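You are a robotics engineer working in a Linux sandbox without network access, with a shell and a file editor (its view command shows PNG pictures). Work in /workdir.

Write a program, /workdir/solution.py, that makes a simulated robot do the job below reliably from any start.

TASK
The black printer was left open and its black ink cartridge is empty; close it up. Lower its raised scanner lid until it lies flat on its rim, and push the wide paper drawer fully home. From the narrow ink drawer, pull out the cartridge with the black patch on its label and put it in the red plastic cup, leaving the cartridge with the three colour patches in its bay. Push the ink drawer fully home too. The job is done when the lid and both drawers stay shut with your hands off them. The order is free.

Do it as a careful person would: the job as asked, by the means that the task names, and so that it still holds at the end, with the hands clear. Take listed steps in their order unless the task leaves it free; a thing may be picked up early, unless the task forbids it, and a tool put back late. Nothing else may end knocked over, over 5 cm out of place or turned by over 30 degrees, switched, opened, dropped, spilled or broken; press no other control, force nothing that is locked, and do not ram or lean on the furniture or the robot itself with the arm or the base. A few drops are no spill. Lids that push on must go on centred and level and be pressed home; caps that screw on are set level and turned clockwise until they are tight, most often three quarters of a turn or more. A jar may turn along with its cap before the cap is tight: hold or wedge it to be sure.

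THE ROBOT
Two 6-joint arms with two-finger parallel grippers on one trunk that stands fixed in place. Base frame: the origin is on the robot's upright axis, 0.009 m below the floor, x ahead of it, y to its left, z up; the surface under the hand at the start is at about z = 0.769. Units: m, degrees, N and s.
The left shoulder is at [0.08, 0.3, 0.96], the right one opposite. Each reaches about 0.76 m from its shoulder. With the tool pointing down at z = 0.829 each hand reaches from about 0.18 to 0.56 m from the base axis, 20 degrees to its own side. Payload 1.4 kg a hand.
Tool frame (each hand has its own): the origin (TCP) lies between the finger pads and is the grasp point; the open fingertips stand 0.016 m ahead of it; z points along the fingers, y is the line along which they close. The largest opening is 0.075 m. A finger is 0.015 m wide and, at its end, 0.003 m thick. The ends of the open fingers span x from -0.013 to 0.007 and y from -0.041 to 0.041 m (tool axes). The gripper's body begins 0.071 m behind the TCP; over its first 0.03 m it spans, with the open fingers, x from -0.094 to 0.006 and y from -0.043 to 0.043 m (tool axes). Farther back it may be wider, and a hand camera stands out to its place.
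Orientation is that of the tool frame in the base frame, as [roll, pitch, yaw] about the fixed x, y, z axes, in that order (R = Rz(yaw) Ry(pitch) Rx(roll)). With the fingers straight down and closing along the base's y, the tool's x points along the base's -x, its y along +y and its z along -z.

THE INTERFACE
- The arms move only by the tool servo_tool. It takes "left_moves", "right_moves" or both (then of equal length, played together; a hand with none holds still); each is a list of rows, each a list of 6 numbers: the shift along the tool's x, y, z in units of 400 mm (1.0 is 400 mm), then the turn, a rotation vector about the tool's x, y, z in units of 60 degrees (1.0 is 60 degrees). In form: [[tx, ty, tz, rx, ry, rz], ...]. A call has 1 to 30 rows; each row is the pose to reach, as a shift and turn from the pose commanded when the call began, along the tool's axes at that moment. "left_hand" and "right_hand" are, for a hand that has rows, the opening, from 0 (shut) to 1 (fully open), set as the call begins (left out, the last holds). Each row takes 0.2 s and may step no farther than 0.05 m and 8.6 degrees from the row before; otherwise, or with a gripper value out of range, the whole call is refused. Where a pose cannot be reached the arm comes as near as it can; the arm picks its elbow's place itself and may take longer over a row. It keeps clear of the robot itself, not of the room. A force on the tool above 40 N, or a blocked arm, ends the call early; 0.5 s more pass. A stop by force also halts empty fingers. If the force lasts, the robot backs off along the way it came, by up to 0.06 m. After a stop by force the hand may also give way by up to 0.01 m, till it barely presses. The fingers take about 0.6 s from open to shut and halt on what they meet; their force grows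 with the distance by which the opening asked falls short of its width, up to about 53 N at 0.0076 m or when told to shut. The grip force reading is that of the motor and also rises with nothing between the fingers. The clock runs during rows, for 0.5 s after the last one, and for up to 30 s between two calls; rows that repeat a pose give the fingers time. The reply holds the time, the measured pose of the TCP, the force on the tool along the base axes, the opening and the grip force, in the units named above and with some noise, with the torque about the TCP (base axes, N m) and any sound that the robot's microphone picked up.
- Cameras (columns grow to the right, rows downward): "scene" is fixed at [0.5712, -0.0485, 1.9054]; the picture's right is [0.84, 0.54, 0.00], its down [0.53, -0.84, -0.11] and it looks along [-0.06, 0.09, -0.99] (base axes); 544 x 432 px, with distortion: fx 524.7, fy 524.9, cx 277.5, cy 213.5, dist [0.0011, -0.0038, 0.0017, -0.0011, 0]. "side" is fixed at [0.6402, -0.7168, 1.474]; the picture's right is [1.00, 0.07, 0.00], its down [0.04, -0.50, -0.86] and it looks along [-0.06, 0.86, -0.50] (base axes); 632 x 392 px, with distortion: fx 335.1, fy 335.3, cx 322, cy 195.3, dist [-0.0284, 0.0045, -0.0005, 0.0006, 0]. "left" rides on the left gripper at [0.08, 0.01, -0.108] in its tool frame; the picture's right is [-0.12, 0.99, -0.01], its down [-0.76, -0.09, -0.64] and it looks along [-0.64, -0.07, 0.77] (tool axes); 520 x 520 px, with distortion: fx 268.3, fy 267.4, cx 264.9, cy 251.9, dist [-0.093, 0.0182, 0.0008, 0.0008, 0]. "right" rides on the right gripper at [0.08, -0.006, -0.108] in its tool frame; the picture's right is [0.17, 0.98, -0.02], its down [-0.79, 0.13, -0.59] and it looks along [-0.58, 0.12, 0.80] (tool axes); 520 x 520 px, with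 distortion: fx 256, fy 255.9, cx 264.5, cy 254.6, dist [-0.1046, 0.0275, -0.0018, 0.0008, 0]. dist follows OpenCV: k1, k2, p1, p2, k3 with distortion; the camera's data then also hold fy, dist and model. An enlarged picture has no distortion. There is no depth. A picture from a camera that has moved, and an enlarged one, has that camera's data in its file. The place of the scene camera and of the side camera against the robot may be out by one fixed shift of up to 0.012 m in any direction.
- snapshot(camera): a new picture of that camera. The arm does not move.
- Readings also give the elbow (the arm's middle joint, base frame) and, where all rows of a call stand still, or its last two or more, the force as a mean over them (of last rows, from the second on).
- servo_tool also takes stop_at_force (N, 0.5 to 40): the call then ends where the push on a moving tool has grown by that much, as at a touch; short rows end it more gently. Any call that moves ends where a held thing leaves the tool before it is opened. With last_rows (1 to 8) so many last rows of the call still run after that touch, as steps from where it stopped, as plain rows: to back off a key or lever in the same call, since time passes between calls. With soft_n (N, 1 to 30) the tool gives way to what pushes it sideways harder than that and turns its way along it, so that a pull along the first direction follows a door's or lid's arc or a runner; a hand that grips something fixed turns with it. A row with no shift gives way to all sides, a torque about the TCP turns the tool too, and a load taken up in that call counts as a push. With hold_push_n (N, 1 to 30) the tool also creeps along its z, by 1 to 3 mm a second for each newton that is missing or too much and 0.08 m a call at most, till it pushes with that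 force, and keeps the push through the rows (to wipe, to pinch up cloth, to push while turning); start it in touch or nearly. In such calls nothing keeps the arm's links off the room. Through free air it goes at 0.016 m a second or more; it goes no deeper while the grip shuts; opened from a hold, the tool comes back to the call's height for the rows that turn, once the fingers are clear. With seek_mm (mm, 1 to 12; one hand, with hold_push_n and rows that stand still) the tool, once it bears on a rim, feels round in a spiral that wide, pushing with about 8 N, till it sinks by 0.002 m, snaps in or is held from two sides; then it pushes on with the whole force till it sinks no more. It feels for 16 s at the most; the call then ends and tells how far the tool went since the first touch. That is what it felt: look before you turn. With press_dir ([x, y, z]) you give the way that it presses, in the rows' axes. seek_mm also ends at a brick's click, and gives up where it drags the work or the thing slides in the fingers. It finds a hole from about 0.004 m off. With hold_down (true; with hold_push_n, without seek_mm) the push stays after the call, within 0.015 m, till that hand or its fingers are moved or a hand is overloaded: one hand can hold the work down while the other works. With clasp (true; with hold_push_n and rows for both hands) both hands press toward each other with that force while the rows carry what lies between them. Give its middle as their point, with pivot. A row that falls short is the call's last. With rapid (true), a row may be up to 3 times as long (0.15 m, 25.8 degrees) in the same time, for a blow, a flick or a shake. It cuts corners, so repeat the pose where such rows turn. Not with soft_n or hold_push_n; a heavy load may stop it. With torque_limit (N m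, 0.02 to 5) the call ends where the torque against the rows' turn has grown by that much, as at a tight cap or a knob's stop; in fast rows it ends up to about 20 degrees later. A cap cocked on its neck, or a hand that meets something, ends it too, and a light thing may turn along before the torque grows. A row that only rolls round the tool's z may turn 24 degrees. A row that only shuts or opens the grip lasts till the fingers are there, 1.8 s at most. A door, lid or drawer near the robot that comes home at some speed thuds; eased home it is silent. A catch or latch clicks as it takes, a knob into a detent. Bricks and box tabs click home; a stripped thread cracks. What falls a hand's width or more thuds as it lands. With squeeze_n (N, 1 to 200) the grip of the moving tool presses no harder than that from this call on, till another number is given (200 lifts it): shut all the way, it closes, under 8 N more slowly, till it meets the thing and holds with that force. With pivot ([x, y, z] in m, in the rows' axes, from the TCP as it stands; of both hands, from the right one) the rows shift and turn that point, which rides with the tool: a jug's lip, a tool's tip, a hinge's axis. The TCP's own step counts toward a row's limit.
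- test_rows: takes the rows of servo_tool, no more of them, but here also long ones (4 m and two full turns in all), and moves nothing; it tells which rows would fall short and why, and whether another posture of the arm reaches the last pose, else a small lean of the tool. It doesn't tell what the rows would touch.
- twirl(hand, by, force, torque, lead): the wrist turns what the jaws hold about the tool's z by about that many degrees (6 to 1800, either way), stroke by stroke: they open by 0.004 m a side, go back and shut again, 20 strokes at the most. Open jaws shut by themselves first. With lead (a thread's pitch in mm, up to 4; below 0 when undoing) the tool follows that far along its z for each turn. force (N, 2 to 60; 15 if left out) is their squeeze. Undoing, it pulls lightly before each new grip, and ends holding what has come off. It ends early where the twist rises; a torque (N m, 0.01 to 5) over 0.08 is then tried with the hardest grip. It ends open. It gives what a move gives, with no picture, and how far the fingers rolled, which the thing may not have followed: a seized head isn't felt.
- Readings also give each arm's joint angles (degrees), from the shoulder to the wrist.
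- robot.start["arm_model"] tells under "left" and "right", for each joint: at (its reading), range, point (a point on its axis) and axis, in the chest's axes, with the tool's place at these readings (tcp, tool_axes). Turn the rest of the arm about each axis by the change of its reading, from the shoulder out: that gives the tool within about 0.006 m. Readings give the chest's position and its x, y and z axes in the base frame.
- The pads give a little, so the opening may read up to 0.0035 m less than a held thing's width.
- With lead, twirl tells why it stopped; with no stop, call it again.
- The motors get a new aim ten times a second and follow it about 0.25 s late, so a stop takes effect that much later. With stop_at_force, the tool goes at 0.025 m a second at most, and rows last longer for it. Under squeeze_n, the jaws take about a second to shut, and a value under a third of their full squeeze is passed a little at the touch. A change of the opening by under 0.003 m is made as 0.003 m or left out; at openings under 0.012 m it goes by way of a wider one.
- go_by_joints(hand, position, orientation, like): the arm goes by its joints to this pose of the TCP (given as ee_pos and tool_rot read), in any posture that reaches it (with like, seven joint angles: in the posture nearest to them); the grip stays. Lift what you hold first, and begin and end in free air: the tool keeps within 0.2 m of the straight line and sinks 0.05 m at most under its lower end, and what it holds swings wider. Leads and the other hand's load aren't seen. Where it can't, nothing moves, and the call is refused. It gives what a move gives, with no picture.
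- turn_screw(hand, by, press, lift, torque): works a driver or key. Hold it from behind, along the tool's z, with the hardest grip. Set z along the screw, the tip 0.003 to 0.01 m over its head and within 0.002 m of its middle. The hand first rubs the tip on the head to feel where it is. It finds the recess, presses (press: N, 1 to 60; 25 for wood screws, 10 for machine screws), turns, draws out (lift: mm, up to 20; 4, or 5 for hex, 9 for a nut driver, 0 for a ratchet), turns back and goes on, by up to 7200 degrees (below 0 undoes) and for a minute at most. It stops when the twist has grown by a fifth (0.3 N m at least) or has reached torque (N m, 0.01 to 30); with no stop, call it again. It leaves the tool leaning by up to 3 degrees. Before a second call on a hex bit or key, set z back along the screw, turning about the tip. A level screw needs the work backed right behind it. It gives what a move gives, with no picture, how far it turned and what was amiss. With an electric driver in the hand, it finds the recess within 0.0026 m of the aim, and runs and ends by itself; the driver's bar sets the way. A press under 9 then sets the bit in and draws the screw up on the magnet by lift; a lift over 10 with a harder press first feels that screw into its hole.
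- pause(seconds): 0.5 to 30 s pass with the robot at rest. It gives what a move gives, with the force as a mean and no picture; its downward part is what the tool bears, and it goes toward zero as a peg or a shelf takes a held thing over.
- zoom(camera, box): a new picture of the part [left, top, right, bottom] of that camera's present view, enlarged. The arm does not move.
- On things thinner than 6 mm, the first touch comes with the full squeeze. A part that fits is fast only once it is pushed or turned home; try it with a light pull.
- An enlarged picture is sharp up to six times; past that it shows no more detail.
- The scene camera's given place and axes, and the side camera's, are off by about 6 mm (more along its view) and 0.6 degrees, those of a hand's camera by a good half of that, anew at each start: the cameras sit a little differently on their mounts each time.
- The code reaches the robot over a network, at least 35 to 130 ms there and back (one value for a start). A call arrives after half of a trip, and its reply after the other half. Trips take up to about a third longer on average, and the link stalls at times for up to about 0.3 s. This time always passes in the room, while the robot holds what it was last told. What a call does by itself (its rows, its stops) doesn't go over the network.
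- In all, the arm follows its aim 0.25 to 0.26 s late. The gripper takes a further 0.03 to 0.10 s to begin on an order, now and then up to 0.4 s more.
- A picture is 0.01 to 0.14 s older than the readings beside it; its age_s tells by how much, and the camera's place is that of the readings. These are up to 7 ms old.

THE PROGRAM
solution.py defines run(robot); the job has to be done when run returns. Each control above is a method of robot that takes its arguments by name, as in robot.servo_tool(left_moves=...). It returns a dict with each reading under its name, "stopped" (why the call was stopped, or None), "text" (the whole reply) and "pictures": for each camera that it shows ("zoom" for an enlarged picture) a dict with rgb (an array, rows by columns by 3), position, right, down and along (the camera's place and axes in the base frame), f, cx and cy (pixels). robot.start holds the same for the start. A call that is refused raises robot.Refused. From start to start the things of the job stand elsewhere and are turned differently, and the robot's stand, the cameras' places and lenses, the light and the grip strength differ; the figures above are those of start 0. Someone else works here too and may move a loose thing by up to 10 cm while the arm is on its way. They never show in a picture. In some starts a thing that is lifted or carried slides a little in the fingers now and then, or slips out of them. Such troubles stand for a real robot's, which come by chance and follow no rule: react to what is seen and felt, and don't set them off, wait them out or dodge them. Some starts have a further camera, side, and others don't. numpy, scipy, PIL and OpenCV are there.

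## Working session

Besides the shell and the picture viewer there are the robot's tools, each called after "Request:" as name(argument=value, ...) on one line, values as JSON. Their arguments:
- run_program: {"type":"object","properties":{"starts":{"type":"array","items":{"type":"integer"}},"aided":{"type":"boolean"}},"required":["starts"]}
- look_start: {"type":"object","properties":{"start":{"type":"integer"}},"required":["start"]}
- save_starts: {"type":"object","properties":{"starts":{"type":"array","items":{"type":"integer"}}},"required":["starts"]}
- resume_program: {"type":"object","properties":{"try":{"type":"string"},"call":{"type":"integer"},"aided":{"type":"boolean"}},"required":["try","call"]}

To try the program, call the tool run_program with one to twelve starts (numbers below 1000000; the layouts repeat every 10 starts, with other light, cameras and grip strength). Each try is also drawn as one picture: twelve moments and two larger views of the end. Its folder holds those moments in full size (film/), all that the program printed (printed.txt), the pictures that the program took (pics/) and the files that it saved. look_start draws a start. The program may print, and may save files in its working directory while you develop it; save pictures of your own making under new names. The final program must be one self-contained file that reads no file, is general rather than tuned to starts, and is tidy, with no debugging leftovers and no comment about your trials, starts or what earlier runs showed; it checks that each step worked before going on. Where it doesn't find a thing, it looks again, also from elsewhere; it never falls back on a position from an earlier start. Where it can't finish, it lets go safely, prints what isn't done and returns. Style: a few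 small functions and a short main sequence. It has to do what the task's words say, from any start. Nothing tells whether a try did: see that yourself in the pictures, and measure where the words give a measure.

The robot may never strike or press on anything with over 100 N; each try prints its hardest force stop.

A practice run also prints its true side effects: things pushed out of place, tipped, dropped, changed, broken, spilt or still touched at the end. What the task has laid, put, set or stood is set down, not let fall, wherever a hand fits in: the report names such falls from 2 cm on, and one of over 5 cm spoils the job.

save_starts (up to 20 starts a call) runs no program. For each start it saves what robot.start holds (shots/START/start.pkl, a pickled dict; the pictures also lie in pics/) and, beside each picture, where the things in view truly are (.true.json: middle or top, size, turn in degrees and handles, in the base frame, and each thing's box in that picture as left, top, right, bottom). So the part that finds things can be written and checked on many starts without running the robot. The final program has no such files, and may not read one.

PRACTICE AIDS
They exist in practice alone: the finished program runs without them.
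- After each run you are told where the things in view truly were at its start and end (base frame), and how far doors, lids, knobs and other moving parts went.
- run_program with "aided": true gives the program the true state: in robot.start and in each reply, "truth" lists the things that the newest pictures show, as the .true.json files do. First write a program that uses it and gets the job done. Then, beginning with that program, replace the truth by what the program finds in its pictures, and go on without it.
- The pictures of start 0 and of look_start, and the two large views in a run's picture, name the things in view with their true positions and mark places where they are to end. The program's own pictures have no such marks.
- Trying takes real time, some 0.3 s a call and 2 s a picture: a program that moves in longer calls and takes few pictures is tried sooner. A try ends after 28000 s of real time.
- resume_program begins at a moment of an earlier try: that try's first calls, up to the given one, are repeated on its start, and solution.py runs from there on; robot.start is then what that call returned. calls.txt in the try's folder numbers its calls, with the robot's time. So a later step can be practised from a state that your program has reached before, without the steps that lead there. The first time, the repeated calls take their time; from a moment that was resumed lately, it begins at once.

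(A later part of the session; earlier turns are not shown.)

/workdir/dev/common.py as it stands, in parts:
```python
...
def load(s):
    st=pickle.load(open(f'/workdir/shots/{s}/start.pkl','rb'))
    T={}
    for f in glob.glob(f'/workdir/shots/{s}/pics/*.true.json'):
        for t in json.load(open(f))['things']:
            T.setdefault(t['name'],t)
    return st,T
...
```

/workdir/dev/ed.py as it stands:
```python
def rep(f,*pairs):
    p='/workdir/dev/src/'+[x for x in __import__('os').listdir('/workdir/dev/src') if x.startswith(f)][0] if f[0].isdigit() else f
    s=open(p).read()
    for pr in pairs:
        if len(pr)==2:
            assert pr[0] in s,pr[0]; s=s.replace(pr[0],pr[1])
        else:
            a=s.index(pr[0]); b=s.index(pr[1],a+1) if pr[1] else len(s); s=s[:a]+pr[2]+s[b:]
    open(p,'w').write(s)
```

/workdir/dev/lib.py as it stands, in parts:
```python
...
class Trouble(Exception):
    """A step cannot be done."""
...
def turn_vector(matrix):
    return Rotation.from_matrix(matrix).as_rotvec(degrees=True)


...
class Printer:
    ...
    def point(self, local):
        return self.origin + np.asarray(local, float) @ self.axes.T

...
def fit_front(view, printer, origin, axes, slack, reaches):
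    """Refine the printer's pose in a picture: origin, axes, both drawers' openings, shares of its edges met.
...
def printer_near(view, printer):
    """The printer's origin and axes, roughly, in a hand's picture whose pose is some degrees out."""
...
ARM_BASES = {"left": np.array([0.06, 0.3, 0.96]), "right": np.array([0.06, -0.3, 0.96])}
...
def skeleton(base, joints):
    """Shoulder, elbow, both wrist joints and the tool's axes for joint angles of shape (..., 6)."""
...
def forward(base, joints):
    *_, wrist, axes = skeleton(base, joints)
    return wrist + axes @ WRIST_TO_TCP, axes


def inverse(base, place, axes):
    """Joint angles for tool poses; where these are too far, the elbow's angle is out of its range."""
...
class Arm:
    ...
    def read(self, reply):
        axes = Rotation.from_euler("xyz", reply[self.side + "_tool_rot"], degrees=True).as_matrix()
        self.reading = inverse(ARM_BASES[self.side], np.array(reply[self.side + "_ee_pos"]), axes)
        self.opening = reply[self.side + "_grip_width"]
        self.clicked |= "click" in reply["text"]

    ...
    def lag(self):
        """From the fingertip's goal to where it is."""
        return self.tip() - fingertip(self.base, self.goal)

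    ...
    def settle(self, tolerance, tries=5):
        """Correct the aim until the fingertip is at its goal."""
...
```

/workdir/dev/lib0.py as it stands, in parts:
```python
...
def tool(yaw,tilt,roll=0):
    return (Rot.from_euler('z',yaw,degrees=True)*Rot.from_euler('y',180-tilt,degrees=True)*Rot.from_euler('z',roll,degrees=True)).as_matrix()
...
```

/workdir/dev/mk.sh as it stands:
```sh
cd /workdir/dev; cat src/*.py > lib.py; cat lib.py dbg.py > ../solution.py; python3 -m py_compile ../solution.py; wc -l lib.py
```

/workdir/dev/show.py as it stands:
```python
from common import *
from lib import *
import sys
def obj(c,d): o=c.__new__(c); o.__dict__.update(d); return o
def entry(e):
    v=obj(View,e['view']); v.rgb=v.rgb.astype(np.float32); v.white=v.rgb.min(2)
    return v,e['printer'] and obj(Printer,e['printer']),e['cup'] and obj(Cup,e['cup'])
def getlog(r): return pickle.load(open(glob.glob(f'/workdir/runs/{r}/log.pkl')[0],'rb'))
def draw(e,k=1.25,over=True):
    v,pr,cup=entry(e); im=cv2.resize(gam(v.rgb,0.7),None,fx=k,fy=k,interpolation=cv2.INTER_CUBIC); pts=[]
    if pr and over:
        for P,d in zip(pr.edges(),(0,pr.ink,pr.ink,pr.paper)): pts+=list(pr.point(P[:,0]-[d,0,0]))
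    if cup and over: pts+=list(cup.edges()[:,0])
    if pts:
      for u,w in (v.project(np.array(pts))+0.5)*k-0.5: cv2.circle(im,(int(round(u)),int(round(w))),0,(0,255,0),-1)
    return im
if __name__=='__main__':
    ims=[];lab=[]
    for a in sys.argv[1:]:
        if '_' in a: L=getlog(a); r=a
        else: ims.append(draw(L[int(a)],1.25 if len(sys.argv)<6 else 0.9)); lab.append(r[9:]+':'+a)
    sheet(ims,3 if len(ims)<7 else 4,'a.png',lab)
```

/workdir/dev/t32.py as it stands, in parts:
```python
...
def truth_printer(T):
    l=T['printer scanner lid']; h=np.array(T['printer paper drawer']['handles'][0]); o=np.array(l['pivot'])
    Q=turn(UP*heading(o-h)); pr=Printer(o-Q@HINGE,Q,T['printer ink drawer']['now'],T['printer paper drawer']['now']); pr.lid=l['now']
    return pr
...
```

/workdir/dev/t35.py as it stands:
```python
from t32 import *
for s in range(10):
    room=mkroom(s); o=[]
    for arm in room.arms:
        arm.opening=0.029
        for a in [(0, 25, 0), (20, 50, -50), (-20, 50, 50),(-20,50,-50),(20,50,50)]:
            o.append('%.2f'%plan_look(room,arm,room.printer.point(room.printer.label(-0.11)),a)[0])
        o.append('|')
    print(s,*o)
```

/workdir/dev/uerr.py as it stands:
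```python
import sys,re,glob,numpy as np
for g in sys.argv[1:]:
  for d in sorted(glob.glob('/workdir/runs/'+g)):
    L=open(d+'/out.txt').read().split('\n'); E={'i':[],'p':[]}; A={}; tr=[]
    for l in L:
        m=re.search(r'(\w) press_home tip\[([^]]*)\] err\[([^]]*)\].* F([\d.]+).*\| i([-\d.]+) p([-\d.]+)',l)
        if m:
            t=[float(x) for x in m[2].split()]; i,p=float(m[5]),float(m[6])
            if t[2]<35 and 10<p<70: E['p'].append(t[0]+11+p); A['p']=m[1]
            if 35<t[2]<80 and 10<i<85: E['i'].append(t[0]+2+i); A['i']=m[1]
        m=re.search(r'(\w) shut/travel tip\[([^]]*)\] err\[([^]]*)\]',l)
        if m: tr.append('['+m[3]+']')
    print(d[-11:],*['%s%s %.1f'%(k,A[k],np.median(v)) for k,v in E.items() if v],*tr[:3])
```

Request:
run_program(starts=[40,42,46,55], aided=true)

```text
start 40: the program ran to its end; ended at 232 s after 141 calls; force stops 0; side effects: none; picture: runs/029_start40/film.png
truly, at the start (base frame, m): printer scanner lid middle [0.826, 0.171, 0.982], turned to 28.0 degrees (shut 0.0, open 70.0); printer paper drawer middle [0.707, 0.168, 0.779], slid to 0.08 (shut 0.0, open 0.29); black ink cartridge middle [0.606, 0.025, 0.812], turned 91.0 degrees; plastic cup middle [0.565, -0.203, 0.803], turned 39.0 degrees; printer ink drawer middle [0.611, 0.009, 0.802], slid to 0.0966 (shut 0.0, open 0.1); power adapter middle [0.401, 0.422, 0.707], turned -103.0 degrees; printer power key middle [0.623, 0.278, 0.876], slid to -0.0 (shut 0.0, open 0.003); printer copy key middle [0.623, 0.25, 0.876], slid to -0.0 (shut 0.0, open 0.003); printer photo key middle [0.624, 0.222, 0.876], slid to -0.0 (shut 0.0, open 0.003); printer scan key middle [0.625, 0.194, 0.876], slid to -0.0 (shut 0.0, open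 0.003); printer test page key middle [0.625, 0.167, 0.876], slid to -0.0 (shut 0.0, open 0.003); printer head clean key middle [0.626, 0.139, 0.876], slid to -0.0 (shut 0.0, open 0.003); black tape roll middle [0.544, 0.503, 0.692], turned 3.0 degrees; stack of copy paper middle [0.715, 0.168, 0.784], turned -89.0 degrees; wooden plaque middle [0.421, 0.595, 0.681], turned -93.0 degrees; colour ink cartridge middle [0.607, -0.006, 0.812], turned -89.0 degrees
truly, at the end (base frame, m): printer scanner lid middle [0.806, 0.17, 0.906], turned to -0.0 degrees (shut 0.0, open 70.0); printer paper drawer middle [0.787, 0.17, 0.779], slid to 0.0 (shut 0.0, open 0.29); black ink cartridge middle [0.567, -0.203, 0.825], turned 103.0 degrees; plastic cup middle [0.567, -0.203, 0.803], turned 39.0 degrees; printer ink drawer middle [0.708, 0.012, 0.802], slid to 0.0 (shut 0.0, open 0.1)
truly, parts that move: printer scanner lid turns from 0 (shut) to 70 (open) degrees: 28 at the start, -0 to 28 on the way, -0 at the end; printer paper drawer slides from 0 (shut) to 290 (open) mm: 80 at the start, -0 to 80 on the way, 0 at the end; printer ink drawer slides from 0 (shut) to 100 (open) mm: 96.6 at the start, -0 to 98.3 on the way, 0 at the end; printer power key slides from 0 (shut) to 3 (open) mm: -0 at the start, -0 to -0 on the way, -0 at the end; printer copy key slides from 0 (shut) to 3 (open) mm: -0 at the start, -0 to -0 on the way, -0 at the end; printer photo key slides from 0 (shut) to 3 (open) mm: -0 at the start, -0 to -0 on the way, -0 at the end; printer scan key slides from 0 (shut) to 3 (open) mm: -0 at the start, -0 to -0 on the way, -0 at the end; printer test page key slides from 0 (shut) to 3 (open) mm: -0 at the start, -0 to -0 on the way, -0 at the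 end
move cartridge - the fingers do not get down beside the cartridge
The printer is closed up and the cartridge is in the cup.

start 42: the program ran to its end; ended at 215 s after 133 calls; force stops 0; side effects: none; picture: runs/029_start42/film.png
truly, at the start (base frame, m): printer scanner lid middle [0.759, 0.171, 0.983], turned to 30.0 degrees (shut 0.0, open 70.0); printer paper drawer middle [0.638, 0.182, 0.775], slid to 0.08 (shut 0.0, open 0.29); black ink cartridge middle [0.525, 0.051, 0.808], turned -96.0 degrees; plastic cup middle [0.33, -0.215, 0.799], turned -56.0 degrees; printer ink drawer middle [0.527, 0.035, 0.797], slid to 0.0933 (shut 0.0, open 0.1); printer copy key middle [0.565, 0.274, 0.872], slid to -0.0 (shut 0.0, open 0.003); printer power key middle [0.568, 0.302, 0.872], slid to -0.0 (shut 0.0, open 0.003); printer photo key middle [0.562, 0.246, 0.872], slid to -0.0 (shut 0.0, open 0.003); printer scan key middle [0.56, 0.218, 0.872], slid to -0.0 (shut 0.0, open 0.003); printer test page key middle [0.557, 0.19, 0.872], slid to -0.0 (shut 0.0, open 0.003); printer head clean key middle [0.554, 0.162, 0.872], slid to -0.0 (shut 0.0, open 0.003); power adapter middle [0.35, 0.451, 0.707], turned -124.0 degrees; perforated monitor riser middle [0.673, -0.303, 0.821], turned -103.0 degrees; stack of copy paper middle [0.646, 0.182, 0.779], turned -96.0 degrees; colour ink cartridge middle [0.522, 0.021, 0.808], turned -96.0 degrees; statement envelope middle [0.7, -0.339, 0.766], turned -53.0 degrees
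truly, at the end (base frame, m): printer scanner lid middle [0.737, 0.173, 0.901], turned to -0.0 degrees (shut 0.0, open 70.0); printer paper drawer middle [0.718, 0.175, 0.775], slid to 0.0 (shut 0.0, open 0.29); black ink cartridge middle [0.33, -0.216, 0.818], turned -172.0 degrees; plastic cup middle [0.33, -0.215, 0.799], turned -56.0 degrees; printer ink drawer middle [0.62, 0.027, 0.797], slid to 0.0 (shut 0.0, open 0.1); printer copy key middle [0.565, 0.274, 0.872], slid to -0.0 (shut 0.0, open 0.003); printer photo key middle [0.562, 0.246, 0.872], slid to -0.0 (shut 0.0, open 0.003); printer power key middle [0.568, 0.302, 0.872], slid to -0.0 (shut 0.0, open 0.003); printer scan key middle [0.56, 0.218, 0.872], slid to -0.0 (shut 0.0, open 0.003); printer test page key middle [0.557, 0.19, 0.872], slid to -0.0 (shut 0.0, open 0.003); printer head clean key middle [0.554, 0.162, 0.872], slid to -0.0 (shut 0.0, open 0.003)
truly, parts that move: printer scanner lid turns from 0 (shut) to 70 (open) degrees: 30 at the start, -0 to 30 on the way, -0 at the end; printer paper drawer slides from 0 (shut) to 290 (open) mm: 80 at the start, -0 to 80 on the way, 0 at the end; printer ink drawer slides from 0 (shut) to 100 (open) mm: 93.3 at the start, -0 to 98.7 on the way, 0 at the end; printer copy key slides from 0 (shut) to 3 (open) mm: -0 at the start, -0 to -0 on the way, -0 at the end; printer power key slides from 0 (shut) to 3 (open) mm: -0 at the start, -0 to -0 on the way, -0 at the end; printer photo key slides from 0 (shut) to 3 (open) mm: -0 at the start, -0 to -0 on the way, -0 at the end; printer scan key slides from 0 (shut) to 3 (open) mm: -0 at the start, -0 to -0 on the way, -0 at the end; printer test page key slides from 0 (shut) to 3 (open) mm: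 -0 at the start, -0 to -0 on the way, -0 at the end
The printer is closed up and the cartridge is in the cup.

start 46: the program ran to its end; ended at 220 s after 134 calls; force stops 0; side effects: none; picture: runs/029_start46/film.png
truly, at the start (base frame, m): printer scanner lid middle [0.849, 0.1, 0.983], turned to 32.2 degrees (shut 0.0, open 70.0); printer paper drawer middle [0.725, 0.114, 0.77], slid to 0.08 (shut 0.0, open 0.29); black ink cartridge middle [0.602, -0.014, 0.803], turned 83.0 degrees; plastic cup middle [0.562, -0.233, 0.795], turned 107.0 degrees; printer ink drawer middle [0.605, -0.03, 0.793], slid to 0.1 (shut 0.0, open 0.1); power adapter middle [0.475, 0.409, 0.681], turned 172.0 degrees; printer power key middle [0.656, 0.235, 0.867], slid to -0.0 (shut 0.0, open 0.003); printer copy key middle [0.653, 0.207, 0.867], slid to -0.0 (shut 0.0, open 0.003); printer photo key middle [0.65, 0.179, 0.867], slid to -0.0 (shut 0.0, open 0.003); printer scan key middle [0.647, 0.152, 0.867], slid to -0.0 (shut 0.0, open 0.003); printer test page key middle [0.644, 0.124, 0.867], slid to -0.0 (shut 0.0, open 0.003); printer head clean key middle [0.64, 0.096, 0.867], slid to -0.0 (shut 0.0, open 0.003); colour ink cartridge middle [0.599, -0.044, 0.803], turned -97.0 degrees; black tape roll middle [0.608, 0.468, 0.682], turned -5.0 degrees; wooden plaque middle [0.499, 0.576, 0.672], turned -101.0 degrees; perforated monitor riser middle [0.735, -0.467, 0.814], turned -104.0 degrees
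truly, at the end (base frame, m): printer scanner lid middle [0.823, 0.103, 0.897], turned to -0.0 degrees (shut 0.0, open 70.0); printer paper drawer middle [0.804, 0.105, 0.77], slid to 0.0 (shut 0.0, open 0.29); black ink cartridge middle [0.56, -0.235, 0.812], turned 92.0 degrees; plastic cup middle [0.56, -0.234, 0.795], turned 105.0 degrees; printer ink drawer middle [0.704, -0.041, 0.793], slid to 0.0 (shut 0.0, open 0.1)
truly, parts that move: printer scanner lid turns from 0 (shut) to 70 (open) degrees: 32.2 at the start, -0 to 32.2 on the way, -0 at the end; printer paper drawer slides from 0 (shut) to 290 (open) mm: 80 at the start, -0 to 80 on the way, 0 at the end; printer ink drawer slides from 0 (shut) to 100 (open) mm: 100 at the start, -0 to 100 on the way, 0 at the end; printer power key slides from 0 (shut) to 3 (open) mm: -0 at the start, -0 to -0 on the way, -0 at the end; printer copy key slides from 0 (shut) to 3 (open) mm: -0 at the start, -0 to -0 on the way, -0 at the end; printer photo key slides from 0 (shut) to 3 (open) mm: -0 at the start, -0 to -0 on the way, -0 at the end; printer scan key slides from 0 (shut) to 3 (open) mm: -0 at the start, -0 to -0 on the way, -0 at the end; printer test page key slides from 0 (shut) to 3 (open) mm: -0 at the start, -0 to -0 on the way, -0 at the end
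The printer is closed up and the cartridge is in the cup.

start 55: the program ran to its end; ended at 210 s after 125 calls; force stops 0; side effects: none; picture: runs/029_start55/film.png
truly, at the start (base frame, m): printer scanner lid middle [0.397, 0.694, 0.999], turned to 35.5 degrees (shut 0.0, open 70.0); printer paper drawer middle [0.313, 0.594, 0.778], slid to 0.08 (shut 0.0, open 0.29); black ink cartridge middle [0.352, 0.421, 0.811], turned 140.0 degrees; plastic cup middle [0.371, 0.232, 0.803], turned -121.0 degrees; printer ink drawer middle [0.367, 0.415, 0.8], slid to 0.1 (shut 0.0, open 0.1); colour ink cartridge middle [0.376, 0.401, 0.811], turned -40.0 degrees; printer head clean key middle [0.282, 0.514, 0.875], slid to -0.0 (shut 0.0, open 0.003); printer test page key middle [0.261, 0.532, 0.875], slid to -0.0 (shut 0.0, open 0.003); printer scan key middle [0.239, 0.55, 0.875], slid to -0.0 (shut 0.0, open 0.003); printer photo key middle [0.218, 0.568, 0.875], slid to -0.0 (shut 0.0, open 0.003); stack of copy paper middle [0.319, 0.6, 0.782], turned -40.0 degrees; printer copy key middle [0.197, 0.586, 0.875], slid to -0.0 (shut 0.0, open 0.003); printer output tray middle [0.354, 0.642, 0.803], slid to 0.0 (shut 0.0, open 0.15); desk pencil drawer middle [0.656, 0.119, 0.698], slid to 0.0 (shut 0.0, open 0.28); printer power key middle [0.175, 0.604, 0.875], slid to -0.0 (shut 0.0, open 0.003); printer middle [0.369, 0.66, 0.832], turned -40.0 degrees
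truly, at the end (base frame, m): printer scanner lid middle [0.377, 0.67, 0.905], turned to -0.0 degrees (shut 0.0, open 70.0); printer paper drawer middle [0.365, 0.655, 0.778], slid to 0.0 (shut 0.0, open 0.29); black ink cartridge middle [0.367, 0.231, 0.821], turned 138.0 degrees; plastic cup middle [0.367, 0.23, 0.803], turned -122.0 degrees; printer ink drawer middle [0.431, 0.491, 0.8], slid to 0.0 (shut 0.0, open 0.1); printer head clean key middle [0.282, 0.514, 0.875], slid to -0.0 (shut 0.0, open 0.003); printer test page key middle [0.261, 0.532, 0.875], slid to -0.0 (shut 0.0, open 0.003); printer scan key middle [0.239, 0.55, 0.875], slid to -0.0 (shut 0.0, open 0.003); printer photo key middle [0.218, 0.568, 0.875], slid to -0.0 (shut 0.0, open 0.003); printer copy key middle [0.197, 0.586, 0.875], slid to -0.0 (shut 0.0, open 0.003); printer power key middle [0.175, 0.604, 0.875], slid to -0.0 (shut 0.0, open 0.003); colour ink cartridge middle [0.44, 0.478, 0.811], turned -40.0 degrees
truly, parts that move: printer scanner lid turns from 0 (shut) to 70 (open) degrees: 35.5 at the start, -0 to 35.5 on the way, -0 at the end; printer paper drawer slides from 0 (shut) to 290 (open) mm: 80 at the start, -0 to 80 on the way, 0 at the end; printer ink drawer slides from 0 (shut) to 100 (open) mm: 100 at the start, -0 to 100 on the way, 0 at the end; printer head clean key slides from 0 (shut) to 3 (open) mm: -0 at the start, -0 to -0 on the way, -0 at the end; printer test page key slides from 0 (shut) to 3 (open) mm: -0 at the start, -0 to -0 on the way, -0 at the end; printer scan key slides from 0 (shut) to 3 (open) mm: -0 at the start, -0 to -0 on the way, -0 at the end; printer photo key slides from 0 (shut) to 3 (open) mm: -0 at the start, -0 to -0 on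 the way, -0 at the end; printer copy key slides from 0 (shut) to 3 (open) mm: -0 at the start, -0 to -0 on the way, -0 at the end
The printer is closed up and the cartridge is in the cup.
```

```bash
cd /workdir/runs/; for d in 029*; do echo $d; grep "learn" $d/out.txt | cut -c17-150; done; python3 ../dev/uerr.py '029*'
```

```text
029_start40
 [1.4 -8.5 -15.7] [3.0 1.2 -4.7] offs [-0.7 0.7 0.2 0.6 -0.4 4.2] shift [8 -7 -7]
 [-0.0 0.7 -4.0] [0.6 -0.3 -0.7] offs [-0.7 0.4 0.2 0.9 -0.4 4.7] shift [9 -7 -13]
 [-2.0 -6.2 0.6] [1.1 -0.2 0.6] offs [-0.7 0.3 0.0 1.3 -0.1 4.8] shift [6 -14 -13]
 [-0.9 -17.3 -10.9] [-2.0 -0.7 -0.8] offs [-0.4 0.1 0.2 0.2 -1.8 -0.8] shift [-4 -8 -9]
 [-0.6 -1.4 -2.1] [-0.4 0.2 -0.0] offs [-0.3 0.1 0.5 0.2 -1.9 -0.7] shift [-4 -9 -10]
 [1.4 -3.6 1.2] [1.4 -1.2 1.9] offs [-0.0 -0.1 0.5 -0.2 -1.7 -0.7] shift [-1 -17 -11]
 [-0.7 6.7 1.1] [0.6 0.5 0.9] offs [0.7 -0.2 0.6 0.0 -1.9 -0.2] shift [3 -15 -10]
 [0.2 -0.1 -0.2] [0.4 0.5 0.7] offs [0.8 -0.4 0.5 0.3 -1.7 -0.2] shift [4 -16 -12]
 [1.5 -2.5 0.1] [0.2 0.3 0.2] offs [0.3 -0.2 0.4 0.0 -1.4 -0.5] shift [3 -16 -10]
 [-1.0 2.7 -0.1] [0.4 0.3 0.6] offs [0.8 -0.4 0.5 0.4 -1.6 -0.2] shift [5 -17 -12]
029_start42
 [4.2 -21.3 -0.4] [-3.3 -2.1 1.8] offs [-0.4 -0.1 -0.2 -2.3 -0.7 -2.8] shift [-4 -9 -6]
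 [-4.4 -0.3 -1.0] [0.4 -1.4 0.0] offs [-0.4 -0.3 0.1 -3.1 -0.4 -2.5] shift [-9 -9 -8]
 [0.0 -5.8 1.4] [1.1 -0.0 1.0] offs [-0.3 -0.3 -0.1 -2.7 -0.1 -2.4] shift [-10 -17 -7]
 [6.8 -23.0 -14.8] [-2.8 -1.1 -0.5] offs [-0.6 0.2 0.3 0.5 -2.2 -1.3] shift [-0 -11 -11]
 [-0.5 -1.0 -6.1] [-0.2 -0.5 0.6] offs [-0.4 -0.1 0.6 0.6 -2.2 -1.4] shift [1 -12 -19]
 [0.1 -1.9 0.7] [0.9 -1.2 1.7] offs [-0.2 -0.3 0.7 0.1 -2.2 -1.8] shift [2 -16 -20]
 [1.8 4.8 -0.9] [0.4 -0.2 0.4] offs [-0.2 -0.2 -0.1 -2.9 0.0 -2.4] shift [-9 -13 -7]
 [-0.6 -1.5 -0.2] [0.4 -0.2 0.2] offs [-0.5 -0.2 -0.2 -2.8 0.3 -2.5] shift [-9 -13 -8]
029_start46
 [19.3 -1.6 0.5] [-1.2 -2.4 -2.1] offs [0.2 0.0 -0.3 -2.7 -1.4 1.7] shift [10 2 -6]
 [1.6 2.1 -2.1] [0.4 -0.3 -0.2] offs [0.3 -0.1 -0.3 -2.5 -1.3 1.9] shift [11 3 -9]
 [-1.0 -6.5 -0.0] [0.3 0.8 -0.1] offs [-0.1 -0.2 -0.6 -1.8 -1.2 1.7] shift [12 -1 -10]
 [17.8 -1.2 5.3] [-0.5 -3.4 -1.4] offs [-0.3 -0.0 -0.3 -2.1 -2.6 -0.7] shift [6 2 -2]
 [0.3 -0.9 -2.1] [-0.3 -0.0 0.1] offs [-0.3 -0.1 -0.2 -2.0 -2.6 -0.8] shift [6 1 -5]
 [2.9 -3.4 1.1] [0.4 -0.4 0.7] offs [-0.2 -0.3 -0.2 -2.0 -2.5 -0.9] shift [9 -3 -5]
 [-2.5 5.2 0.8] [0.2 -0.2 0.5] offs [0.2 -0.3 -0.2 -2.0 -2.7 -0.7] shift [9 -1 -4]
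 [1.2 -0.4 0.9] [0.4 0.5 0.6] offs [0.2 -0.7 -0.2 -1.6 -2.5 -0.7] shift [11 -2 -6]
029_start55
 [4.5 -12.5 1.8] [-1.7 1.2 0.9] offs [0.0 0.3 -0.1 0.1 -1.5 -1.5] shift [10 0 3]
 [-0.6 1.1 -0.7] [0.0 -1.0 0.2] offs [-0.1 0.2 -0.1 0.0 -1.1 -1.7] shift [8 -0 1]
 [-2.1 -3.8 -0.8] [1.2 0.2 1.0] offs [-0.1 -0.3 0.1 0.6 -0.7 -1.8] shift [13 -4 1]
 [-5.0 -15.5 -9.4] [0.5 0.3 -0.6] offs [-0.8 0.2 0.2 -0.2 0.4 0.2] shift [2 -9 -7]
 [1.9 0.5 -0.3] [0.3 0.1 0.1] offs [-0.1 -0.0 -0.4 0.8 -0.7 -1.8] shift [13 -3 -0]
 [0.3 0.2 0.2] [0.3 0.1 0.3] offs [0.0 -0.2 -0.5 1.1 -0.6 -1.7] shift [13 -3 -1]
029_start40 il -9.9 pl -9.5 [0.3 1.9 -3.6] [-1.1 0.4 -0.6] [-0.3 1.0 1.4]
029_start42 il -3.9 pr -8.8 [-2.0 1.8 -1.5] [-0.3 0.8 -0.2] [-0.1 -0.9 0.4]
029_start46 il -6.5 pl -3.8 [-0.3 0.1 -0.2] [-1.8 -0.2 -2.3] [-1.4 0.3 -1.1]
029_start55 il -1.9 pl -4.3 [-2.7 3.4 -2.8] [-1.0 -1.2 -1.0] [1.6 -1.1 0.4]
```

```bash
cd /workdir/runs; python3 - <<'E'
import sys,re,glob,numpy as np
rows={}
for d in sorted(glob.glob('/workdir/runs/0[12]*')):
    try: L=open(d+'/out.txt').read().split('\n')
    except: continue
    M=[l.split('mount')[1] for l in L if 'mount [' in l]
    if len(M)!=2 or '027_start46' in d or '027_start42' in d: continue
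    E={}
    for l in L:
        m=re.search(r'(\w) press_home tip\[([^]]*)\] err\[([^]]*)\].* F([\d.]+).*\| i([-\d.]+) p([-\d.]+)',l)
        if m:
            t=[float(x) for x in m[2].split()]; i,p=float(m[5]),float(m[6])
            if t[2]<35 and 10<p<70: E.setdefault(m[1],[]).append(t[0]+11+p)
            if 35<t[2]<80 and 10<i<85: E.setdefault(m[1],[]).append(t[0]+2+i)
    for k,v in E.items(): rows[d.split('start')[1]+k]=(np.median(v),np.array(M['lr'.index(k)].strip(' []').split(),float))
for k,(e,m) in sorted(rows.items(),key=lambda r:r[1][0]): print(k,'%.1f'%e,m,end=' | ')
A=np.array([[e,*m] for e,m in rows.values()]); print(np.corrcoef(A.T)[0], A.mean(0),A.std(0))
E
ls 029_start40/pics | head -5; cat 029_start40/pics/$(ls 029_start40/pics | grep json | head -1) | tr -d ' \n' | cut -c1-600; grep straddle 029_start40/out.txt | cut -c1-190
```

```text
40l -9.8 [1.6 0.7 5.7] | 42r -8.8 [-0.5  0.4  3.9] | 20l -7.5 [ 0.1 -2.2  0.8] | 10l -6.3 [ 1.5 -0.3  2.6] | 35l -6.2 [-2.3  6.4  3.8] | 46l -6.2 [-0.8  0.9 -1.4] | 18l -5.7 [1.3 3.4 3.3] | 17l -5.5 [ 6.7 -3.8 -1.4] | 24l -5.3 [-4.7 -3.6  3.5] | 41r -4.9 [-1.8  1.7  2.8] | 27l -4.8 [-3.7  0.1  3.8] | 44l -4.8 [-2.1  1.1 -2.2] | 45l -4.7 [ 5.6  0.6 -6.7] | 14l -4.6 [ 2.9  0.5 -5.7] | 28l -4.6 [ 2.9  3.4 -1. ] | 22l -4.1 [ 1.7  2.2 -2.4] | 42l -3.9 [2.6 1.3 0.3] | 55l -3.9 [ 5.6 -0.3 -4.1] | 11l -3.8 [ 0.5 -4.2  3.8] | 30l -3.7 [ 0.1 -1.7  4.8] | 47l -3.5 [-0.5  1.   0.8] | 26l -3.5 [ 3.   6.6 -1.3] | 47r -3.3 [-0.4 -0.6 -1.1] | 13l -3.2 [ 3.5 -0.5 -3.8] | 9l -3.0 [ 6.7 -1.3  0.2] | 31l -2.9 [ 3.  -0.4  1.6] | 43r -2.6 [-2.  -1.5 -1.7] | 48l -2.4 [ 3.2 -2.2 -3.8] | 23l -2.2 [ 3. -0. -3.] | 23r -2.2 [2.7 2.  2. ] | 43l -1.6 [ 0.7 -3.  -1.4] | 12l -1.5 [-1.9 -1.5  0.2] | 16l -1.3 [1.5 3.2 3.5] | 41l -1.2 [ 6.2 -3.5 -1.4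] | 29l -0.5 [ 1.7 -1.8 -3.9] | 49l 0.2 [-3.7 -0.1  5.4] | [ 1.          0.10919222 -0.18224316 -0.27144371] [-3.99722222  1.21944444  0.08333333  0.18055556] [2.15161259 2.90773102 2.49772118 3.21695331]
000_left.json
000_left.png
000_right.json
000_right.png
000_scene.json
{"position":[0.311,0.3071,0.9922],"right":[0.094,0.9952,0.0304],"down":[0.8177,-0.0946,0.5678],"along":[0.5679,-0.0285,-0.8226],"f":234.5,"cx":257.9,"cy":261.4,"fy":234.6,"dist":[-0.0702,0.0137,0.0,-0.0006,0],"model":"radial","age_s":0.031}
28 r straddle/travel tip[-75.9 -142.4 146.0] err[0.1 -0.8 0.5] dq[-0.12 0.67 -0.23 0.08 0.23 -0.09] op28.6 ft[-7 -5 -1]
30 r straddle/slide tip[-56.2 -140.7 113.5] err[-0.3 -0.1 -1.0] dq[-0.20 0.81 -0.96 -0.02 0.22 -0.16] op28.6 ft[-6 -5 0]
32 r straddle/slide tip[-56.1 -139.5 82.7] err[-0.3 1.1 -0.8] dq[0.03 0.67 0.21 0.07 -0.07 0.36] op28.6 ft[0 -0 2]
33 r straddle/slide tip[-52.8 -139.9 71.5] err[-1.5 0.7 -2.0] dq[-0.41 0.49 -0.43 -0.65 0.62 -0.40] op28.6 ft[-8 -4 1]
39 r straddle/slide tip[-42.5 -137.2 72.0] err[4.7 2.9 7.5] dq[-0.20 0.81 0.11 0.30 0.44 -0.21] op28.6 ft[-6 -4 1]
43 r straddle/travel tip[-80.3 -143.1 139.6] err[-4.3 -1.5 -5.9] dq[0.15 1.50 -3.04 1.04 -0.59 0.16] op28.6 ft[-5 -4 -0]
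45 r straddle/slide tip[-58.6 -141.3 115.7] err[-2.8 -0.7 -0.8] dq[-0.24 1.46 -2.02 0.31 0.08 -0.30] op28.6 ft[-6 -3 -0]
47 r straddle/slide tip[-56.8 -139.3 84.0] err[-0.9 1.3 0.5] dq[-0.28 0.70 0.78 -0.91 0.07 -0.29] op28.6 ft[-0 1 2]
48 r straddle/slide tip[-52.9 -140.3 73.4] err[-1.6 0.3 -0.1] dq[-0.29 0.83 -0.58 -0.78 0.26 -0.35] op28.6 ft[-6 -3 1]
51 r straddle/slide tip[-46.4 -139.5 64.2] err[0.8 0.6 -0.3] dq[-0.21 0.52 -0.35 -0.24 0.31 -0.25] op28.6 ft[-1 -1 -0]
52 r straddle/slide tip[-44.4 -138.4 56.2] err[-1.3 0.4 0.7] dq[-0.31 1.01 -0.95 -0.28 0.36 -0.33] op28.6 ft[-6 -4 0]
```

```bash
cd /workdir/dev; cat > t37.py <<'E'
from t32 import *
import json
from multiprocessing import Pool
def one(d):
    L=getlog(d.split('/')[-1]); out=[]
    if not L[0]['T']: return []
    tp=truth_printer(L[0]['T'])
    for side in ('left','right'):
        J=sorted(glob.glob(d+f'/pics/*_{side}.json')); E=[e for e in L if e['cam']==side]
        P=[json.load(open(j)) for j in J]
        G=[(np.array(p['position']),Rotation.from_matrix(np.array([p['right'],p['down'],p['along']]).T).as_matrix()) for p in P]
        for k,e in enumerate(E):
            if e['who']!='sight_printer': continue
            v,pr,_=entry(e); place,tool=e['pose']; ca=tool.T@v.axes; cp=(v.place-place)@tool
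            # match picture file
            best=min(range(len(J)),key=lambda i:np.linalg.norm(G[i][0]-v.place)+0.2*np.linalg.norm(G[i][1]-v.axes)) if len(J)!=len(E)+1 else k+1
            e0=E[0]; v0=entry(e0)[0]; cp0=(v0.place-e0['pose'][0])@e0['pose'][1]
            ra=G[best][1]@ca.T; q=inverse(ARM_BASES[side],G[best][0]-ra@cp0,ra)
            m=e['T']['printer ink drawer']['now']-pr.ink; pr.origin=pr.origin+m*pr.axes[:,0]; pr.ink+=m; pr.paper=e['T']['printer paper drawer']['now']
            first=not any(o[1]==side for o in out)
            try: o,a=printer_near(v,pr) if first else (pr.origin,pr.axes)
            except Trouble: continue
            o,a,_,_,met=fit_front(v,pr,o,a,(0.05,10,0.0003,0.0003),(0.009,0.005,0.003)*3+(0.001,))
            if min(met)<0.6: continue
            out.append((d.split('start')[1],side,q,tp.point((place-o)@a),tp.axes@a.T@tool,d[-11:-8]))
    return out
if __name__=='__main__':
    D=sum([sorted(glob.glob('/workdir/runs/'+g)) for g in sys.argv[1:]],[])
    R=sum(Pool(2).map(one,D),[]); pickle.dump(R,open('/workdir/tmp/sight.pkl','wb')); print(len(R))
E
ls ../runs/029_start40/pics | grep -c "left.json"; grep -c "view .* left" ../runs/029_start40/out.txt; OMP_NUM_THREADS=1 python3 t37.py '02[0-9]*'
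```

```text
5
4
247
```

```bash
cd /workdir/dev; cat > t38.py <<'E'
from t32 import *
R=pickle.load(open('/workdir/tmp/sight.pkl','rb'))
G={}
for s,side,q,p,a,run in R: G.setdefault((s,side),[]).append((q,p,a))
def grav(q):
    def U(q):
        sh,el,kn,wr,ax=skeleton(np.zeros(3),q)
        return np.stack([(wr+ax@(0.0,0,0.07))[...,2],(wr+ax@(0.1,0,0.05))[...,2],kn[...,2],el[...,2]],-1)
    return -(U(q+np.degrees(1e-4)*np.eye(6))-U(q))/1e-4   # 6 x masses
def jac(base,q):
    p,a=forward(base,q); P,A=forward(base,q+0.01*np.eye(6))
    return np.c_[(P-p)*1e3,turn_vector(A@a.T)].T/0.01,p,a
W=np.array([1/0.7]*3+[1/0.25]*3)
def build(feat,tool=True):
    Xs=[];ys=[];meta=[]
    for (s,side),L in G.items():
        Z=[];X=[];y=[]
        for q,p,a in L:
            J,p0,a0=jac(ARM_BASES[side],q)
            arm=a0@(np.array([0,0,0.0])-0)
            Tl=np.zeros((6,6)); Tl[:3,:3]=a0; Tl[3:,3:]=a0
            Z.append(np.c_[J*(1,1,1,2.5,2.5,2.5),np.eye(6)[:,:3]*1.0,Tl*np.array([1,1,1,.5,.5,.5])*tool]*W[:,None])
            X.append(feat(q,J,a0,side)*W[:,None]); y.append(np.r_[(p-p0)*1e3,turn_vector(a@a0.T)]*W)
        Z=np.vstack(Z);X=np.vstack(X);y=np.concatenate(y)
        C=np.linalg.inv(np.eye(len(Z))+Z@Z.T); meta.append((C,X,y,Z,s,side))
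    A=sum(X.T@C@X for C,X,y,*_ in meta); b=sum(X.T@C@y for C,X,y,*_ in meta)
    A=A+1e-6*np.eye(len(A)); w=np.linalg.solve(A,b)
    res=np.concatenate([C@(y-X@w) for C,X,y,*_ in meta]).reshape(-1,6)/W
    chi=sum((y-X@w)@C@(y-X@w) for C,X,y,*_ in meta)
    U=np.array([Z.T@C@(y-X@w) for C,X,y,Z,*_ in meta])
    print('chi %.0f'%chi,'res',res.std(0).round(2),'\n  w',w.round(2),'\n  sd',np.sqrt(np.diag(np.linalg.inv(A))).round(2),'\n  u',U.std(0).round(2))
    return w
if __name__=='__main__':
    np.set_printoptions(linewidth=200,suppress=True)
    build(lambda q,J,a,s:np.zeros((6,1)),False)
    build(lambda q,J,a,s:np.zeros((6,1)))
    m=np.array([0.9,0.15,0.9,1.2])*9.81
    build(lambda q,J,a,s:J*(grav(q)@m))
    build(lambda q,J,a,s:np.c_[J*(grav(q)@m),J*np.tanh(grav(q)@m/0.1)])
    build(lambda q,J,a,s:np.c_[J*(grav(q)@m),J*q/100])
    build(lambda q,J,a,s:np.c_[J*q/100])
E
python3 t38.py
```

```text
chi 5486 res [1.31 1.6  0.86 0.44 0.43 0.43] 
  w [0.] 
  sd [1000.] 
  u [0.92 1.25 1.67 0.81 0.86 0.9  2.09 0.96 1.2  0.   0.   0.   0.   0.   0.  ]
chi 4364 res [0.93 1.22 0.85 0.42 0.38 0.42] 
  w [0.] 
  sd [1000.] 
  u [0.88 1.04 1.25 0.65 0.79 0.85 1.47 0.86 0.94 1.13 0.81 1.5  0.75 1.13 0.39]
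chi 4307 res [0.92 1.22 0.87 0.42 0.38 0.42] 
  w [ 0.   -0.04  0.19 -0.06 -0.14  0.98] 
  sd [1000.      0.01    0.03    0.08    0.21    0.76] 
  u [0.87 1.02 1.26 0.66 0.77 0.85 1.45 0.85 0.92 1.12 0.82 1.52 0.74 1.12 0.39]
chi 4254 res [0.92 1.17 0.85 0.43 0.38 0.42] 
  w [  0.    -0.02   0.01  -0.04   2.54 -28.35   0.    -0.64   1.37  -0.5   -0.61   3.5 ] 
  sd [1000.      0.01    0.07    0.08    0.5    21.44 1000.      0.21    0.41    0.4     0.11    2.55] 
  u [0.88 1.01 1.27 0.66 0.75 0.84 1.44 0.85 0.93 1.11 0.88 1.51 0.75 1.1  0.41]
chi 4070 res [0.89 1.18 0.76 0.43 0.38 0.37] 
  w [ 0.   -0.14  0.12  0.28 -0.25 -7.3  -2.47  1.88  0.68  0.98 -1.5  -1.14] 
  sd [1000.      0.03    0.04    0.25    1.08    1.35    0.21    0.42    0.15    0.29    0.78    0.15] 
  u [1.52 1.04 1.32 0.65 0.84 0.85 1.45 0.82 0.9  1.11 0.81 1.55 0.78 1.08 0.38]
chi 4130 res [0.9  1.19 0.74 0.43 0.39 0.38] 
  w [-2.47  0.15  0.73  0.75 -1.28 -0.48] 
  sd [0.2  0.17 0.13 0.14 0.19 0.08] 
  u [1.52 1.04 1.29 0.65 0.84 0.85 1.47 0.82 0.89 1.1  0.79 1.55 0.77 1.1  0.38]
```

```bash
cd /workdir/dev; python3 - <<'E'
from ed import rep
rep('60',('[(0, 25, 0), (20, 50, -50), (-20, 50, 50)]','[(0, 25, 0), (-20, 45, 30), (15, 50, -40)]'))
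rep('10',('[(-0.102, -0.09), (0.09, 0.102)]','[(-0.099, -0.094), (0.094, 0.099)]'),('[(-0.168, -0.156)]','[(-0.165, -0.156)]'))
rep('80',('''        if arm.lag()[2] > 0.007:
            raise Trouble("the fingers do not get down beside the cartridge")
        arm.settle(tolerance)
''','''        arm.settle(tolerance)
        if arm.lag()[2] > 0.006:
            raise Trouble("the fingers do not get down beside the cartridge")
'''))
E
sh mk.sh; python3 t32.py ink paper | cut -c1-100 | grep 'pap\|^[58]'; sed -i 's/for a in \[.*\]:/for a in [(0, 25, 0), (-20, 45, 30), (15, 50, -40)]:/' t35.py; python3 t35.py
```

```text
1347 lib.py
0 pap l 0.23 [ 98  -2  58 -81] jr33 24 20 26 99 99 99 15 19 38 19 99 99 99 99 99
1 pap l 0.22 [-99  -9  62  90] jr36 26 27 34 18 29 79 15 17 41 18 83 99 99 99 99
2 pap r 0.23 [-98  20  62 -82] jr52 24 25 33 17 26 80 13 15 40 17 61 99 99 99 99
3 pap r 0.28 [-98  23  57 -99] jr28 22 17 26 17 25 80 13 15 37 17 37 88 99 99 44
4 pap l 0.24 [ 99   2  57 -82] jr34 25 19 26 99 99 99 16 19 39 20 99 99 99 99 99
5 ink l 0.33 [-163    3   51   95] jr28 15 34 34 23 13 43 55 93 20 65 44 62 99 99 32
5 pap l 0.47 [  98  -39   44 -140] jr28 17 10 10 99 99 99 7 28 29 10 99 86 99 99 99
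6 pap l 0.23 [ 98  -1  59 -79] jr37 24 19 26 99 99 99 15 18 38 18 99 99 99 99 99
7 pap r 0.23 [-96  22  61 -76] jr52 24 24 32 17 26 80 13 14 39 17 61 99 99 99 61
8 ink l 0.29 [-164   19   62  127] jr27 16 42 42 13 15 45 59 99 21 28 49 83 99 99 37
8 pap l 0.36 [  94  -19   56 -105] jr26 20 18 27 99 99 99 10 22 37 15 99 67 99 99 99
9 pap l 0.24 [-98  18  62 -76] jr46 24 24 33 17 26 80 14 14 40 17 69 99 99 99 99
0 0.08 0.01 0.03 | 0.20 0.05 0.02 |
1 0.04 0.01 0.04 | 0.11 0.06 0.02 |
2 0.04 0.01 0.03 | 0.14 0.09 0.02 |
3 0.07 0.01 0.08 | 0.05 0.05 0.02 |
4 0.07 0.01 0.03 | 0.11 0.05 0.02 |
5 0.05 0.24 0.19 | 25.28 6.71 0.59 |
6 0.09 0.01 0.03 | 0.16 0.06 0.02 |
7 0.05 0.01 0.04 | 0.14 0.05 0.02 |
8 0.04 0.20 0.19 | 61.14 27.36 0.87 |
9 0.06 0.02 0.02 | 0.48 0.53 0.13 |
```

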